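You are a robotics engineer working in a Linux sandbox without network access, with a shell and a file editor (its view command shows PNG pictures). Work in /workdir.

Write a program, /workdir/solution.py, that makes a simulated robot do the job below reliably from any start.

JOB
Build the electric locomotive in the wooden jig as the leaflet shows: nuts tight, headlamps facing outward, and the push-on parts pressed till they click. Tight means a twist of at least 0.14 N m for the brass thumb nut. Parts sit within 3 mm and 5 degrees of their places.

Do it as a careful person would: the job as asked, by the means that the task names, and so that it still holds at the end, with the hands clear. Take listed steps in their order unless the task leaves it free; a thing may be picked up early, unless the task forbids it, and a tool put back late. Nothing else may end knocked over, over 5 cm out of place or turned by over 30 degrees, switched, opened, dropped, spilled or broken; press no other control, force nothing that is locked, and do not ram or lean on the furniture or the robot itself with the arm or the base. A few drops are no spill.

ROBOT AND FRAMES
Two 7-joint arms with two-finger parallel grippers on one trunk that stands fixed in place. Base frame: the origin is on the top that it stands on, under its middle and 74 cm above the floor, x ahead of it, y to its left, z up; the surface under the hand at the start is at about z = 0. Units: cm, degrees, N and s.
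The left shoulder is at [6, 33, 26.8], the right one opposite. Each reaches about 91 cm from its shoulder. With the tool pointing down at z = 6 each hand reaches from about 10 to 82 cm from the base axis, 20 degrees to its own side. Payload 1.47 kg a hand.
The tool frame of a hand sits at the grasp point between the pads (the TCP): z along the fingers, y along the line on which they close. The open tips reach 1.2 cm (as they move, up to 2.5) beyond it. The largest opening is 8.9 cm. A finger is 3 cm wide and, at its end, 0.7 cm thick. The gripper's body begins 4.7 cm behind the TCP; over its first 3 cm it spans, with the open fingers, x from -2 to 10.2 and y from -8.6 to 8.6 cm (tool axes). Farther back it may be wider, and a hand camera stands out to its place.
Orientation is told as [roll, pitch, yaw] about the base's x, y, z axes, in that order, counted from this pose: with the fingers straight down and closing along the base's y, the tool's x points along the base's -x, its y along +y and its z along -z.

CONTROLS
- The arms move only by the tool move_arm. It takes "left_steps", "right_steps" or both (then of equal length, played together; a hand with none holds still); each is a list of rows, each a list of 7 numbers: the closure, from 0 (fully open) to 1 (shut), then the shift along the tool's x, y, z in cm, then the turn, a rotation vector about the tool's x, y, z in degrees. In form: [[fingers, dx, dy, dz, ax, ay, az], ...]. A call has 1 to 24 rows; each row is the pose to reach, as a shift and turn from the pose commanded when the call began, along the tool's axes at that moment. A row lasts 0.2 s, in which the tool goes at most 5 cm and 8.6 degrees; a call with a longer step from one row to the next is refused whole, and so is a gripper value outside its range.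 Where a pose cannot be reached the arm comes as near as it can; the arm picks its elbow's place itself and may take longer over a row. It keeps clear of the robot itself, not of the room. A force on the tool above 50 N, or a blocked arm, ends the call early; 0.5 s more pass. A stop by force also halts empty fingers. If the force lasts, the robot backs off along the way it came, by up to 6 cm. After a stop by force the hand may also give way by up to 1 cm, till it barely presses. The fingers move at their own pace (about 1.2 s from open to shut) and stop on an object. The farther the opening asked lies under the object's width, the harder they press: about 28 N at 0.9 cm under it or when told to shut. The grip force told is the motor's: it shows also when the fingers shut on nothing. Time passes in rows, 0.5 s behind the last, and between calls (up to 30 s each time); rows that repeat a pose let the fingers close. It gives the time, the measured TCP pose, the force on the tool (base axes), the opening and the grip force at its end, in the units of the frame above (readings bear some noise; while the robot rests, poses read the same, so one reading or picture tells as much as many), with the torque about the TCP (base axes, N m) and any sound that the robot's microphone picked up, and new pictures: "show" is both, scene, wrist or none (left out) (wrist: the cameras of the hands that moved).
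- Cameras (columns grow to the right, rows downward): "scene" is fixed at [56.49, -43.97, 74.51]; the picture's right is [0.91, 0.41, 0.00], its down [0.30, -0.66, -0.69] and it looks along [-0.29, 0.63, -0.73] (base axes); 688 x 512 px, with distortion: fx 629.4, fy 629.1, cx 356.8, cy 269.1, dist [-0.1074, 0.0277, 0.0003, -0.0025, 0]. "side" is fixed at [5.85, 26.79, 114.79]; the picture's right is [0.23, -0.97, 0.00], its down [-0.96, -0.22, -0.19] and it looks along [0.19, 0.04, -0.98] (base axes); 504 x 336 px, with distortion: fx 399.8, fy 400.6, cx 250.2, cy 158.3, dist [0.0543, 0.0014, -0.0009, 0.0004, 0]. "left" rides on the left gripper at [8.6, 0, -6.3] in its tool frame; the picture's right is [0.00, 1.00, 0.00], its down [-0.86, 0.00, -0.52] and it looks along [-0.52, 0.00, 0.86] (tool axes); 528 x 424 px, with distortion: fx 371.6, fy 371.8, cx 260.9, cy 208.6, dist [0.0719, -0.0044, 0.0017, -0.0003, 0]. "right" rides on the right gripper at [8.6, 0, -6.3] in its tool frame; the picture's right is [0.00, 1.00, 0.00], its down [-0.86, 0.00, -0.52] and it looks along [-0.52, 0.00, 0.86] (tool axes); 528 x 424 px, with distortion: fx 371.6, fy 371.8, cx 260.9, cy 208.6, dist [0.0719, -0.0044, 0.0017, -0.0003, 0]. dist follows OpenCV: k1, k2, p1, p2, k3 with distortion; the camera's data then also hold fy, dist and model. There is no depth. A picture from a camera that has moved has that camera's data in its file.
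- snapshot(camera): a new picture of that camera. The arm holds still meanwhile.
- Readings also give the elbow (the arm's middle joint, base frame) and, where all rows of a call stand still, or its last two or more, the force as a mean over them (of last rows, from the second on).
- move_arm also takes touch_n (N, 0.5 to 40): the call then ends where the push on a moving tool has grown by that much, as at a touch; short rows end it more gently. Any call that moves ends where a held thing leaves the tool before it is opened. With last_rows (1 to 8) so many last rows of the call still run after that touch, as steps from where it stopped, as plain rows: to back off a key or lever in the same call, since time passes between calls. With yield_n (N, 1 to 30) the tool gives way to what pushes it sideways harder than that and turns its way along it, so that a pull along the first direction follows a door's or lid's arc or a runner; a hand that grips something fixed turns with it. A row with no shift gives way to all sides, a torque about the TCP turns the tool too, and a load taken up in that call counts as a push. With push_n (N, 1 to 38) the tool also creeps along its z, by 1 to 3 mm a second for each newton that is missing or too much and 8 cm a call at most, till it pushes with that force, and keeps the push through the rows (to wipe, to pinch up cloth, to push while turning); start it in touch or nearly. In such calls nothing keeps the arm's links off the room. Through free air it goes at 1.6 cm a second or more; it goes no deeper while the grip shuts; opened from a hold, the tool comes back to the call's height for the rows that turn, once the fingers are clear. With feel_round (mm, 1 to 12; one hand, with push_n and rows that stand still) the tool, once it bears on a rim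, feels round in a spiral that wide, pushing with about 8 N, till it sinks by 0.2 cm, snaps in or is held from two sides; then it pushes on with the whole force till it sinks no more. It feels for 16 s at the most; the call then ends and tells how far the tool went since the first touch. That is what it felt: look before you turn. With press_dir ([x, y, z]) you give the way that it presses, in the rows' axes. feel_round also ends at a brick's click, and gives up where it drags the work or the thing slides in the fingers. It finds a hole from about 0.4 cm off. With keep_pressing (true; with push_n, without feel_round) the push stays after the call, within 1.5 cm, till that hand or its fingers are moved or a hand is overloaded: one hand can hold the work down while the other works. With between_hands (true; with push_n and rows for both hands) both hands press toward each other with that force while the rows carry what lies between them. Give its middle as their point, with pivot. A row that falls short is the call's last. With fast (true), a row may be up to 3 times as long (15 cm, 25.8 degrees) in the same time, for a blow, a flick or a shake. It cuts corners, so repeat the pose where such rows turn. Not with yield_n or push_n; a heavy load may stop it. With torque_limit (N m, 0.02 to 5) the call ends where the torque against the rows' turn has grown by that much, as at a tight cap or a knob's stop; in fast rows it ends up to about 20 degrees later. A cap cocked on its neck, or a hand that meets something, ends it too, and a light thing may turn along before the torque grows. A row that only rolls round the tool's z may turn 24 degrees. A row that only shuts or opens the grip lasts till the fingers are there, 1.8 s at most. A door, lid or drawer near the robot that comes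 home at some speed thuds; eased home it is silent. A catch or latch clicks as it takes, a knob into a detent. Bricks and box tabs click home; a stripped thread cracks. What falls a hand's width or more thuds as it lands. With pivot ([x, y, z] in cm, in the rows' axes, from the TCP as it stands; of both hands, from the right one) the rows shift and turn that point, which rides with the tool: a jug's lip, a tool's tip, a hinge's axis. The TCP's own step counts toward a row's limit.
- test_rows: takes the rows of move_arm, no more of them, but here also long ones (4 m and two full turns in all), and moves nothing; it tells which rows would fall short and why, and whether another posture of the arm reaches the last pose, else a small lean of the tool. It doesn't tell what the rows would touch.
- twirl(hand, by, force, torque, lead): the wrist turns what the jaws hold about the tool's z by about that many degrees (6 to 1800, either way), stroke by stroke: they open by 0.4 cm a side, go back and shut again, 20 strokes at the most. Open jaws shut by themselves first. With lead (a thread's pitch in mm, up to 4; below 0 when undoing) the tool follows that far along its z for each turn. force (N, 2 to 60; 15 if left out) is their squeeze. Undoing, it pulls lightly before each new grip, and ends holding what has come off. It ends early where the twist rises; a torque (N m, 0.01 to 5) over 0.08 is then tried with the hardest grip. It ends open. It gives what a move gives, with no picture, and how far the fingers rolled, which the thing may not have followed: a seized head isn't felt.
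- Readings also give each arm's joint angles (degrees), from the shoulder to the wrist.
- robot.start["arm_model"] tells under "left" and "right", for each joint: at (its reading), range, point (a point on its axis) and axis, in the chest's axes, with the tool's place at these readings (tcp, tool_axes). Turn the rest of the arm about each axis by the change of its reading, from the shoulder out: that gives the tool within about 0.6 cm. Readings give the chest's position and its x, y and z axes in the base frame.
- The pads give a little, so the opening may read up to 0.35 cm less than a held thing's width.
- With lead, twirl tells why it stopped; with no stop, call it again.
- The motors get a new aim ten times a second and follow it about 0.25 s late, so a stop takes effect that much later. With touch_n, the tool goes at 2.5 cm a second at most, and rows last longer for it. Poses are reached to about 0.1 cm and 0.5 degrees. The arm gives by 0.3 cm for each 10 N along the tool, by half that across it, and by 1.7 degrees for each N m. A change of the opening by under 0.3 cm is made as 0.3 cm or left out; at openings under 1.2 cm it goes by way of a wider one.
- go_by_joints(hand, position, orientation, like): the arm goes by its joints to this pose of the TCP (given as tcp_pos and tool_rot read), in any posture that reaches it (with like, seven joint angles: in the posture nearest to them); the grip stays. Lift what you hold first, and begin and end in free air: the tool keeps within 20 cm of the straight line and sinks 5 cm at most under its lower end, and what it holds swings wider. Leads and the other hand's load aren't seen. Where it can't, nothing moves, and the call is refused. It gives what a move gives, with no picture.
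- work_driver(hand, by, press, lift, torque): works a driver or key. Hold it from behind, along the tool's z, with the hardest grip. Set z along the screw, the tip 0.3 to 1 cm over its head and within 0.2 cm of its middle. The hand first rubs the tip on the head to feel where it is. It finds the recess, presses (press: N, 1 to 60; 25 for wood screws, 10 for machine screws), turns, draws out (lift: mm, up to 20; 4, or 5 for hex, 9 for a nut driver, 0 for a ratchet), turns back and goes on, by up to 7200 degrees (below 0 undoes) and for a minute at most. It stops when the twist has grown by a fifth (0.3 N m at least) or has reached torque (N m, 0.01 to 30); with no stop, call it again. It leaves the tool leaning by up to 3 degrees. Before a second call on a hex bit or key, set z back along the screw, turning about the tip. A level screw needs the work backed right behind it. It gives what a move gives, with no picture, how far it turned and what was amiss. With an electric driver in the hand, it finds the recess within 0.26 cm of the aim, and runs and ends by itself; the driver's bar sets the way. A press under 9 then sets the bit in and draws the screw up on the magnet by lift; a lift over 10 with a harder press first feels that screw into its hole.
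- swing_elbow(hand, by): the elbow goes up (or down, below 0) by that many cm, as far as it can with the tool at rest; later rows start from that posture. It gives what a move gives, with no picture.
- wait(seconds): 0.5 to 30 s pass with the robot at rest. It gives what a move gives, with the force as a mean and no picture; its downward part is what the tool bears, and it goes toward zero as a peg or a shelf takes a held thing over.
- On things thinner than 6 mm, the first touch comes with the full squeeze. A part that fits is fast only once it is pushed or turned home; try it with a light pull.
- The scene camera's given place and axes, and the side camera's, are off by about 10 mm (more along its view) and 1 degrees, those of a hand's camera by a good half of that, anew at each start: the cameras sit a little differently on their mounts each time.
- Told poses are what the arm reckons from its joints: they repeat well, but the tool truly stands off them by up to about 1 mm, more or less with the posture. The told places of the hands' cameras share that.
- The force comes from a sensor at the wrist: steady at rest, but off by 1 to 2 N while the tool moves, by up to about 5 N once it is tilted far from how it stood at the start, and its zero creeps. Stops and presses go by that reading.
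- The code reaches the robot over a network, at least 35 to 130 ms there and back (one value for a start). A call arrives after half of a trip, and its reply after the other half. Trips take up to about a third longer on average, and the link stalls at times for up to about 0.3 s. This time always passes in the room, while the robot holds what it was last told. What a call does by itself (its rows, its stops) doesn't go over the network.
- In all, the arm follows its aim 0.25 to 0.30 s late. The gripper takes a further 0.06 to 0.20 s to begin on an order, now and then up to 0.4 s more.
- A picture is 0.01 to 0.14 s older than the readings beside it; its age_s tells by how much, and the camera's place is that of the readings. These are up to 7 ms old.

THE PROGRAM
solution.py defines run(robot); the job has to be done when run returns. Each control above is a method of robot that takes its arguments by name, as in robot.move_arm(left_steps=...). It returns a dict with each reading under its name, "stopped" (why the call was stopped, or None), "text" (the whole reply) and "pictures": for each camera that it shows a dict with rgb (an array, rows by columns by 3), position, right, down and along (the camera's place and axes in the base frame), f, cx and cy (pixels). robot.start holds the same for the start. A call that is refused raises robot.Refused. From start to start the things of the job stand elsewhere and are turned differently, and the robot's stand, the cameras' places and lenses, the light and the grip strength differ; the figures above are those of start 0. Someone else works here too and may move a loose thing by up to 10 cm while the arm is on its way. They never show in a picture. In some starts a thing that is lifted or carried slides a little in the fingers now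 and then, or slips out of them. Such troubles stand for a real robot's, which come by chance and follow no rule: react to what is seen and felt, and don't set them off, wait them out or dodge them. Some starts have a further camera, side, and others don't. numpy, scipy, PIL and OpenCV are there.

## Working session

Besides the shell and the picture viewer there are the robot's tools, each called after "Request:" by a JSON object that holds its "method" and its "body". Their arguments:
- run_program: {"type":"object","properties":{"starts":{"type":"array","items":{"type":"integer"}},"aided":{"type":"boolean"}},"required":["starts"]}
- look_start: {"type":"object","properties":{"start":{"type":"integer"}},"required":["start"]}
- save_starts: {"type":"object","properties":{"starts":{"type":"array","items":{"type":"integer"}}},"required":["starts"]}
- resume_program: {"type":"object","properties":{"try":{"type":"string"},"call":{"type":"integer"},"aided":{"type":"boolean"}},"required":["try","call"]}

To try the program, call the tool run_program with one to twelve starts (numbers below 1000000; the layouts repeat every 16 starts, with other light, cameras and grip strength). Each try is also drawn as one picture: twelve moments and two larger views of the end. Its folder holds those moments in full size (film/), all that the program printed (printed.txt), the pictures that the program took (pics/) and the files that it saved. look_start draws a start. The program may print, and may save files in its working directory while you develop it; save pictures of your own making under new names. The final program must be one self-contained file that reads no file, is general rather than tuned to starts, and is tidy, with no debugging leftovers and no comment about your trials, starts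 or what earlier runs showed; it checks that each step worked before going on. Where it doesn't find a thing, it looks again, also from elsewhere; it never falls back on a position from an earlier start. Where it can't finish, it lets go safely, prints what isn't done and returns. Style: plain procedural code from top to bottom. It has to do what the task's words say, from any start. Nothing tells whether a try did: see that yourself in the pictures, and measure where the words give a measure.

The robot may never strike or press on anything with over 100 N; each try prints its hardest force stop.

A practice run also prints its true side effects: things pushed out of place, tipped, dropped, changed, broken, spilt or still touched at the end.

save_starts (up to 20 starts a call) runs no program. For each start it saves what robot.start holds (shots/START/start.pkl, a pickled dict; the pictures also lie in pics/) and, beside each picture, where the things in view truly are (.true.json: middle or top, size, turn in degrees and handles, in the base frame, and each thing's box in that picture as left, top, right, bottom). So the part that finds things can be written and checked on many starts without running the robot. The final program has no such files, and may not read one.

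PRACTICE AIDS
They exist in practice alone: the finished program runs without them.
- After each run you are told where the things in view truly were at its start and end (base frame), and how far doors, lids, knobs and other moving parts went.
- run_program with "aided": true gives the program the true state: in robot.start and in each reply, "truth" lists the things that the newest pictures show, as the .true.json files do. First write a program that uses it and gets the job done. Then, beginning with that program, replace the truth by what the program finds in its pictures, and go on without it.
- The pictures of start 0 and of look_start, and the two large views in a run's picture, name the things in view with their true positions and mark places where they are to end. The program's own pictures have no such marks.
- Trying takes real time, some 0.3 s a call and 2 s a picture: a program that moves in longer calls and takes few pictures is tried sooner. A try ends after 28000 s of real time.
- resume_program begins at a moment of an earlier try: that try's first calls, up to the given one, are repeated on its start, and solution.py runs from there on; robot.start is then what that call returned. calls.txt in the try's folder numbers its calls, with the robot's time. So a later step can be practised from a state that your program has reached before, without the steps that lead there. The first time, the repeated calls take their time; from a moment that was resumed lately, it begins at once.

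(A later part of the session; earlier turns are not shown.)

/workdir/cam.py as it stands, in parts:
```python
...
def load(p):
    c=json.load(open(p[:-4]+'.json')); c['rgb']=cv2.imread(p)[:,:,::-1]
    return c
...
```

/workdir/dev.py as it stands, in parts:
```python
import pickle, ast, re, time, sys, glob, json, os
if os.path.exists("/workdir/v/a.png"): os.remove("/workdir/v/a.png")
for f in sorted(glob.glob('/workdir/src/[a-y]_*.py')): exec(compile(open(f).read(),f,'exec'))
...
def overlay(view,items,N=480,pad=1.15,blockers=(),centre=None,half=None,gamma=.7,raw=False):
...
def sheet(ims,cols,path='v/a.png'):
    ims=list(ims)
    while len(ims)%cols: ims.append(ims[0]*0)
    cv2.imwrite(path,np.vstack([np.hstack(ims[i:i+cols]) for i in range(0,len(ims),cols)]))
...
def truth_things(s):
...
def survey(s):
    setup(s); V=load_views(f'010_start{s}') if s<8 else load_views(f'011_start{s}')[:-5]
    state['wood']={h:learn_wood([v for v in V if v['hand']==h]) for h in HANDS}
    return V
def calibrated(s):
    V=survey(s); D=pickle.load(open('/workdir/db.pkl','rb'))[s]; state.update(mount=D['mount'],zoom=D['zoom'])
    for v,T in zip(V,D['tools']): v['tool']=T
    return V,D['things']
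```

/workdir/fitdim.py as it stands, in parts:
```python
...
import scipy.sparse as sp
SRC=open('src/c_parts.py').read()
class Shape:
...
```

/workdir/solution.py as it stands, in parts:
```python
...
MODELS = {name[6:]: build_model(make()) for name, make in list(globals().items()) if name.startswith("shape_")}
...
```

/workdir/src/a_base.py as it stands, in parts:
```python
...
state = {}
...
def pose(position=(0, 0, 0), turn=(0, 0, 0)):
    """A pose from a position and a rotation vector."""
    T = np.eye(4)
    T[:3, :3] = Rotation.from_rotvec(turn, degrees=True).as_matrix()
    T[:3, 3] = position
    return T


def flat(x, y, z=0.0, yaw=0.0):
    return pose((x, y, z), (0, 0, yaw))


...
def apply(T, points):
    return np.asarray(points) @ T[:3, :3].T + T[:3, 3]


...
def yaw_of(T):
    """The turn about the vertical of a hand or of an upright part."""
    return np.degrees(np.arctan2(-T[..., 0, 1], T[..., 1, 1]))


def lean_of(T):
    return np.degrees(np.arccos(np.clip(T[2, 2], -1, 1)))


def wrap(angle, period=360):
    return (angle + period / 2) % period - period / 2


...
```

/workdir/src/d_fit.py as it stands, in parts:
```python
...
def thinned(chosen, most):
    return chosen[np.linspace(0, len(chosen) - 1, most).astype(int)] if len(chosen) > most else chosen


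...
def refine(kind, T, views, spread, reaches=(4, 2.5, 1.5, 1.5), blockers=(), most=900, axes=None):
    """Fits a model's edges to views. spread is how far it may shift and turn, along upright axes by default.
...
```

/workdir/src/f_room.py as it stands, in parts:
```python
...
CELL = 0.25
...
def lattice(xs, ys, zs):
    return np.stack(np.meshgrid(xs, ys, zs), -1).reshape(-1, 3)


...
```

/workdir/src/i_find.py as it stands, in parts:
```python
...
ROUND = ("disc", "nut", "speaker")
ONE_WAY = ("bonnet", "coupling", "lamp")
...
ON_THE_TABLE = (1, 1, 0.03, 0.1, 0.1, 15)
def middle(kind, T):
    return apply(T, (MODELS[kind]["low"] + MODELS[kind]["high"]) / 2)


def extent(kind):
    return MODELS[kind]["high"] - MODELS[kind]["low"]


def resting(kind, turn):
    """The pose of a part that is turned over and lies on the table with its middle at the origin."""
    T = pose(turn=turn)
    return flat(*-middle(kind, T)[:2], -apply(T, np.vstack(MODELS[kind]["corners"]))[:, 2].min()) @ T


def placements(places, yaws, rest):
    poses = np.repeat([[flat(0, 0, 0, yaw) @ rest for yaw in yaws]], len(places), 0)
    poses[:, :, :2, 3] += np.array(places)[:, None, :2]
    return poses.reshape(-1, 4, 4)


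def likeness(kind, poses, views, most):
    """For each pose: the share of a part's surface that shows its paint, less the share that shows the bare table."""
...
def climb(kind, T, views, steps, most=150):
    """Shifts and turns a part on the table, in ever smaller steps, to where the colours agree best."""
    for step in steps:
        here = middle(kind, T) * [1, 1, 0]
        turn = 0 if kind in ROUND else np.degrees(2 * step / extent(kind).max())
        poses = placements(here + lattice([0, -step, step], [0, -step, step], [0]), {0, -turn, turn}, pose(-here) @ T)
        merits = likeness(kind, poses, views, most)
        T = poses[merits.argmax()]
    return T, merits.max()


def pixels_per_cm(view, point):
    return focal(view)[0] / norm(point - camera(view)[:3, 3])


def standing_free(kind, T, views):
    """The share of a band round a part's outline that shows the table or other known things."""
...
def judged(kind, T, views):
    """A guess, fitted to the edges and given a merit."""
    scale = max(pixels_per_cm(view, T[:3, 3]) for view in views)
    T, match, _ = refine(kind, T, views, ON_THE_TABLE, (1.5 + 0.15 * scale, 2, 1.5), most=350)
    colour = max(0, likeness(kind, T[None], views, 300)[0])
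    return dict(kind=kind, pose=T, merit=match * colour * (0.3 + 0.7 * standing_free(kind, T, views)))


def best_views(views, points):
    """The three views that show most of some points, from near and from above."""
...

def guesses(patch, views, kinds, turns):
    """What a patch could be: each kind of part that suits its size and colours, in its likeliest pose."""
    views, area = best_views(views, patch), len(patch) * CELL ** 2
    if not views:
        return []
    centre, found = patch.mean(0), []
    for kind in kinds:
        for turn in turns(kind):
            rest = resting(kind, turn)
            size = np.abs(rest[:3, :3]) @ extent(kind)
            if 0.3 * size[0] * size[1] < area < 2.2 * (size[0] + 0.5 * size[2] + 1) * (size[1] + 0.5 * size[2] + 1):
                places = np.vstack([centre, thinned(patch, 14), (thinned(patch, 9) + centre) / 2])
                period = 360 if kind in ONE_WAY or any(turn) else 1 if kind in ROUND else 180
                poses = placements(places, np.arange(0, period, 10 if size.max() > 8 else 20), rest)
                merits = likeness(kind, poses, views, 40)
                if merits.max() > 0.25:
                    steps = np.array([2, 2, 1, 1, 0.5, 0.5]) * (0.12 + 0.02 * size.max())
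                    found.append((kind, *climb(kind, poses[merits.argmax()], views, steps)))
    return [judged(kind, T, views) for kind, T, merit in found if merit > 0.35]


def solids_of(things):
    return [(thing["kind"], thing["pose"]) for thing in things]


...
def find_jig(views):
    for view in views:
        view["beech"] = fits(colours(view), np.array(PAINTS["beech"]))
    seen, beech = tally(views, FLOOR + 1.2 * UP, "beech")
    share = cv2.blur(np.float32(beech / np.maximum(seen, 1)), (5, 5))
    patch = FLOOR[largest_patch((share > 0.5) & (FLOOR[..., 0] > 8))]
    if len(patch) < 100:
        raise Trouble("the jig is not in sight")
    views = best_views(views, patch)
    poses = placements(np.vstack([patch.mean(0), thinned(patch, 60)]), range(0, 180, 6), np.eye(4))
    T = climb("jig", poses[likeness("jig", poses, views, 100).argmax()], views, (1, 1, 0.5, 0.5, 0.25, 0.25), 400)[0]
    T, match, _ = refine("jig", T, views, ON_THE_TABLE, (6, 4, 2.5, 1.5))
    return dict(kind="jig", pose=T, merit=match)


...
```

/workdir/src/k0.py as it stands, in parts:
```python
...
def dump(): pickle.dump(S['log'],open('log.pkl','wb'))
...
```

```bash
cd /workdir && python - <<'E'
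s=open('src/i_find.py').read()
s=s.replace('''    for step in steps:
        here = middle(kind, T) * [1, 1, 0]
        turn = 0 if kind in ROUND else np.degrees(2 * step / extent(kind).max())
        poses = placements(here + lattice([0, -step, step], [0, -step, step], [0]), {0, -turn, turn}, pose(-here) @ T)
        merits = likeness(kind, poses, views, most)
        T = poses[merits.argmax()]
    return T, merits.max()
''','''    for step in steps:
        turn = np.degrees(2 * step / extent(kind).max())
        for _ in range(5):
            here = middle(kind, T) * [1, 1, 0]
            places = here + apply(flat(0, 0, 0, yaw_of(T)), lattice([0, -step, step], [0, -step, step], [0]))
            poses = placements(places, [0] if kind in ROUND else [0, -turn, turn], pose(-here) @ T)
            merits = likeness(kind, poses, views, most)
            T = poses[merits.argmax()]
            if merits.argmax() == 0:
                break
    return T, merits.max()
''')
s=s.replace("np.array([2, 2, 1, 1, 0.5, 0.5]) *","np.array([2, 1, 0.5]) *").replace("(1, 1, 0.5, 0.5, 0.25, 0.25), 400","(1, 0.5, 0.25), 400")
s=s.replace("centre, found = patch.mean(0), []","centre, found = np.r_[cv2.minAreaRect(np.float32(patch[:, :2]))[0], 0], []")
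open('src/i_find.py','w').write(s)
E
cat > t2.py <<'E'
exec(open('dev.py').read())
R={**pickle.load(open('r0.pkl','rb')),**pickle.load(open('r1.pkl','rb'))}
ims=[]
for s,k in ((4,'cab'),(8,'cab'),(0,'cab'),(2,'pantograph'),(14,'pantograph'),(12,'wheelset'),(3,'wheelset'),(1,'chassis')):
    V=survey(s); D=R[s]; state.update(mount=D['mount'],zoom=D['zoom'])
    for v,T in zip(V,D['tools']): v['tool']=T
    for a in [a for a in (D['things'] if k=='pantograph' else truth_things(s)) if a['kind']==k][:1]:
        T=a['pose']; vs=best_views(V,apply(T,MODELS[k]['skin'][::20])); g=judged(k,T,vs)
        print(s,k,len(vs),'merit %.2f match %.2f colour %.2f free %.2f'%(g['merit'],refine(k,g['pose'],vs,ON_THE_TABLE,(2,1.5))[1],likeness(k,g['pose'][None],vs,300)[0],standing_free(k,g['pose'],vs)),[likeness(k,g['pose'][None],[v],300).round(2) for v in vs])
        v=vs[0]; ims+=[overlay(v,[(k,g['pose'])],N=260,pad=1.5),overlay(dict(v,rgb=np.dstack([v['bare']*255]*3).astype(np.uint8)),[(k,g['pose'])],N=260,pad=1.5,raw=True)]
sheet(ims,6)
E
python t2.py
```

```text
4 cab 2 merit 0.43 match 0.65 colour 0.75 free 0.83 [array([0.72]), array([0.77])]
8 cab 2 merit 0.42 match 0.62 colour 0.74 free 0.88 [array([0.8]), array([0.68])]
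0 cab 2 merit 0.65 match 0.82 colour 0.86 free 0.91 [array([0.83]), array([0.88])]
2 pantograph 2 merit 0.16 match 0.28 colour 0.63 free 0.85 [array([0.61]), array([0.66])]
14 pantograph 3 merit 0.14 match 0.24 colour 0.62 free 0.89 [array([0.63]), array([0.6]), array([0.62])]
12 wheelset 3 merit 0.40 match 0.54 colour 0.76 free 0.97 [array([0.86]), array([0.73]), array([0.65])]
3 wheelset 3 merit 0.32 match 0.50 colour 0.69 free 0.95 [array([0.8]), array([0.61]), array([0.63])]
1 chassis 2 merit 0.55 match 0.77 colour 0.84 free 0.83 [array([1.]), array([0.73])]
```

View /workdir/v/a.png

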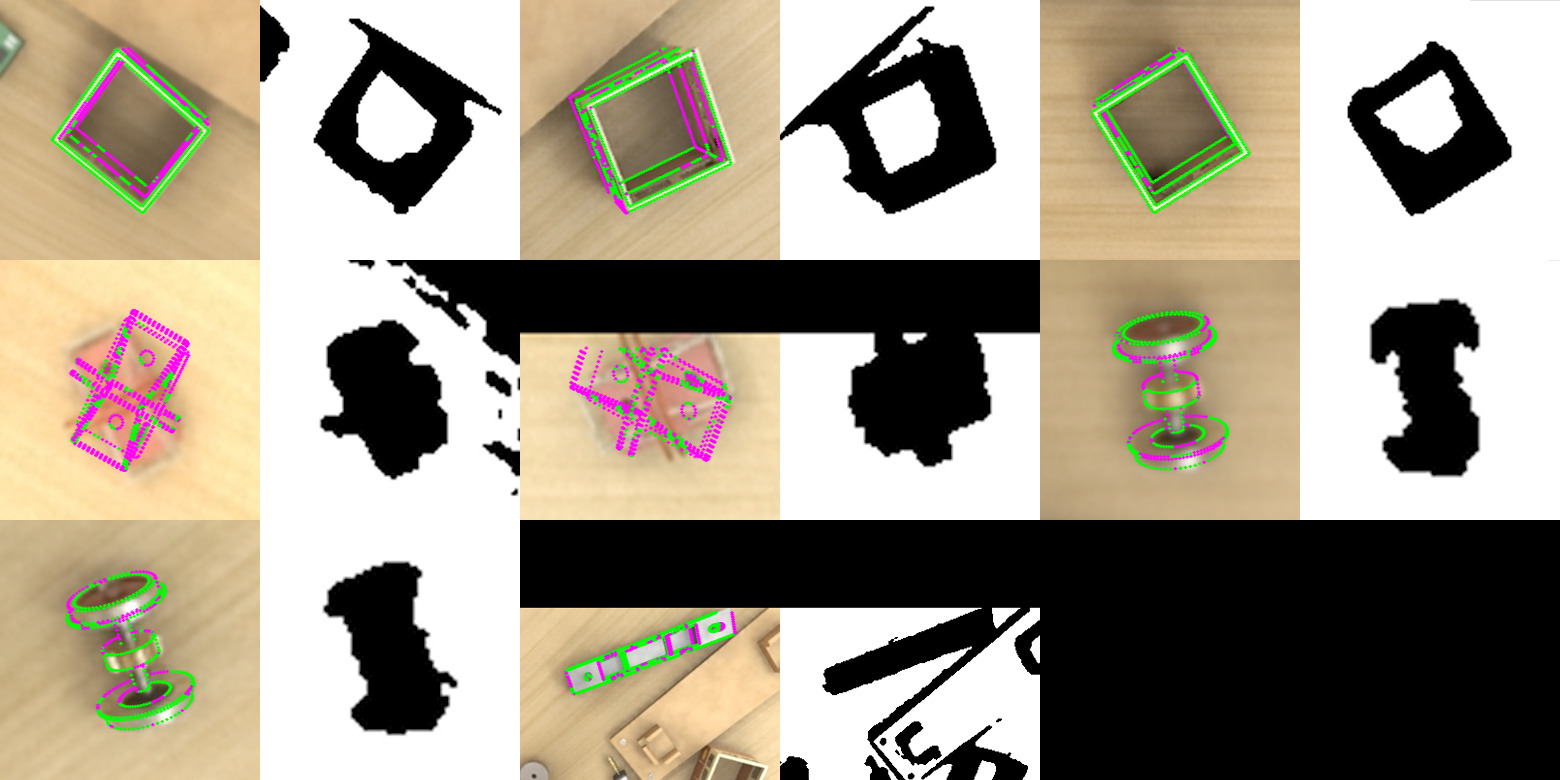

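```bash
cd /workdir && python - <<'E'
s=open('src/i_find.py').read()
a=s.index('def guesses'); b=s.index('def solids_of')
s=s[:a]+'''def likely_poses(kind, rest, places, views):
    """The few ways in which a part at rest near some places would agree best with the colours there."""
    upright, length = rest[2, 2] > 0.9, extent(kind).max()
    period = 360 if kind in ONE_WAY or not upright else 1 if kind in ROUND else 180
    yaws = np.arange(0, period, 7.5 if length > 8 else 15)
    poses = placements(places, yaws, rest)
    merits = likeness(kind, poses, views, 50).reshape(len(places), -1)
    best = merits.max(0)
    peaks = (best >= np.roll(best, 1)) & (best >= np.roll(best, -1)) & (best > max(0.2, best.max() - 0.25))
    chosen = []
    for k in np.argsort(-best):
        if peaks[k] and all(abs(wrap(yaws[k] - yaws[j], period)) > 35 for j in chosen):
            chosen.append(k)
    steps = np.array([2, 1, 0.5]) * (0.12 + 0.02 * length)
    return [climb(kind, poses[merits[:, k].argmax() * len(yaws) + k], views, steps) for k in chosen[:4]]


def guesses(patch, views, kinds, turns):
    """What a patch could be: each kind of part that suits its size and colours, in its likeliest poses."""
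    views, found = best_views(views, patch), []
    centre, sides, _ = cv2.minAreaRect(np.float32(patch[:, :2]))
    places = np.vstack([centre, thinned(patch[:, :2], 10), (thinned(patch[:, :2], 9) + centre) / 2])
    for kind in kinds if views else []:
        for turn in turns(kind):
            rest = resting(kind, turn)
            size = np.abs(rest[:3, :3]) @ extent(kind)
            room_for_it = 2.2 * np.prod(size[:2] + 0.5 * size[2] + 1)
            if max(sides) + CELL > 0.55 * size[:2].max() and len(patch) * CELL ** 2 < room_for_it:
                found += [(kind, T, colour * (0.3 + 0.7 * standing_free(kind, T, views)))
                          for T, colour in likely_poses(kind, rest, places, views) if colour > 0.35]
    return [judged(kind, T, views) for kind, T, merit in found if merit > max(0.3, 0.7 * max(f[2] for f in found))]


'''+s[b:]
open('src/i_find.py','w').write(s)
s=open('src/c_parts.py').read().replace("red=(-9, 0.3, -9, 9, 0.1, 9)","red=(-9, 0.3, -9, 9, 0.06, 9)")
open('src/c_parts.py','w').write(s)
E
cp t.py t_rec.py; export OMP_NUM_THREADS=1 OPENBLAS_NUM_THREADS=1; python t.py r0.pkl 0 1 2 3 4 5 6 7 > o0 2>&1 & python t.py r1.pkl 8 9 10 11 12 13 14 15 > o1 2>&1; wait; cat o0 o1
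```

```text
Traceback (most recent call last):
  File "/workdir/t.py", line 1, in <module>
    exec(open('dev.py').read())
    ~~~~^^^^^^^^^^^^^^^^^^^^^^^
  File "<string>", line 2, in <module>
FileNotFoundError: [Errno 2] No such file or directory: '/workdir/v/a.png'
8 missing [] bad [] low [('pantograph', 0.46), ('jig', 0.52), ('wheelset', 0.57), ('wheelset', 0.58)] 3 12
9 missing [] bad [] low [('wheelset', 0.43), ('motor', 0.51), ('pantograph', 0.52), ('wheelset', 0.52)] 2 18
10 missing [] bad [] low [('wheelset', 0.27), ('board', 0.34), ('nut', 0.35), ('disc', 0.36)] 2 17
11 missing [] bad [] low [('chassis', 0.37), ('motor', 0.41), ('pantograph', 0.43), ('wheelset', 0.44)] 2 12
12 missing [] bad [] low [('motor', 0.27), ('board', 0.3), ('wheelset', 0.35), ('coupling', 0.38)] 2 15
13 missing [] bad [] low [('footplate', 0.37), ('wheelset', 0.42), ('pantograph', 0.43), ('disc', 0.53)] 1 13
14 missing [] bad [] low [('wheelset', 0.39), ('pantograph', 0.41), ('wheelset', 0.45), ('nut', 0.46)] 2 16
15 missing [] bad [('footplate', 0.8, 0)] low [('footplate', 0.24), ('pantograph', 0.35), ('wheelset', 0.42), ('board', 0.47)] 2 13
```

```bash
cd /workdir && python - <<'E'
s=open('dev.py').read().replace('if os.path.exists("/workdir/v/a.png"): os.remove("/workdir/v/a.png")','os.system("rm -f /workdir/v/a.png")'); open('dev.py','w').write(s)
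E
export OMP_NUM_THREADS=1 OPENBLAS_NUM_THREADS=1; python t.py r0.pkl 0 1 2 3 > o0 2>&1 & python t.py r2.pkl 4 5 6 7 > o1 2>&1; wait; cat o0 o1
cat > t2.py <<'E'
exec(open('dev.py').read())
R={**pickle.load(open('r0.pkl','rb')),**pickle.load(open('r1.pkl','rb')),**pickle.load(open('r2.pkl','rb'))}
pickle.dump(R,open('db.pkl','wb'))
ims=[]
for s in range(16):
    V,th=calibrated(s)
    for a in [a for a in th if a['kind'] in ('lamp','pantograph')]:
        T=a['pose']; k=a['kind']; vs=best_views(V,apply(T,MODELS[k]['skin'][::20]))
        im=overlay(vs[0],[(k,T)],N=130,pad=1.5,raw=True); cv2.putText(im,'%d %.2f %d'%(s,a['merit'],lean_of(T)),(2,12),0,.4,(0,0,0)); ims+=[np.vstack([im,overlay(vs[0],[(k,T)],N=130,pad=1.5)])]
sheet(ims,12)
E
python t2.py
```

```text
0 missing [] bad [] low [('pantograph', 0.45), ('wheelset', 0.5), ('wheelset', 0.53), ('lamp', 0.55)] 4 25
1 missing [] bad [] low [('chassis', 0.36), ('pantograph', 0.39), ('speaker', 0.39), ('motor', 0.4)] 2 14
2 missing [] bad [] low [('pantograph', 0.33), ('lamp', 0.35), ('bonnet', 0.45), ('wheelset', 0.46)] 2 19
3 missing [] bad [] low [('wheelset', 0.27), ('wheelset', 0.29), ('chassis', 0.37), ('nut', 0.4)] 2 17
4 missing [] bad [] low [('pantograph', 0.3), ('wheelset', 0.36), ('footplate', 0.45), ('wheelset', 0.45)] 2 19
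5 missing [] bad [('bonnet', 0.1, 179)] low [('footplate', 0.24), ('nut', 0.34), ('wheelset', 0.4), ('board', 0.46)] 3 26
6 missing [] bad [] low [('wheelset', 0.29), ('pantograph', 0.4), ('wheelset', 0.45), ('jig', 0.48)] 3 19
7 missing [] bad [] low [('board', 0.46), ('wheelset', 0.5), ('pantograph', 0.51), ('wheelset', 0.52)] 2 16
```

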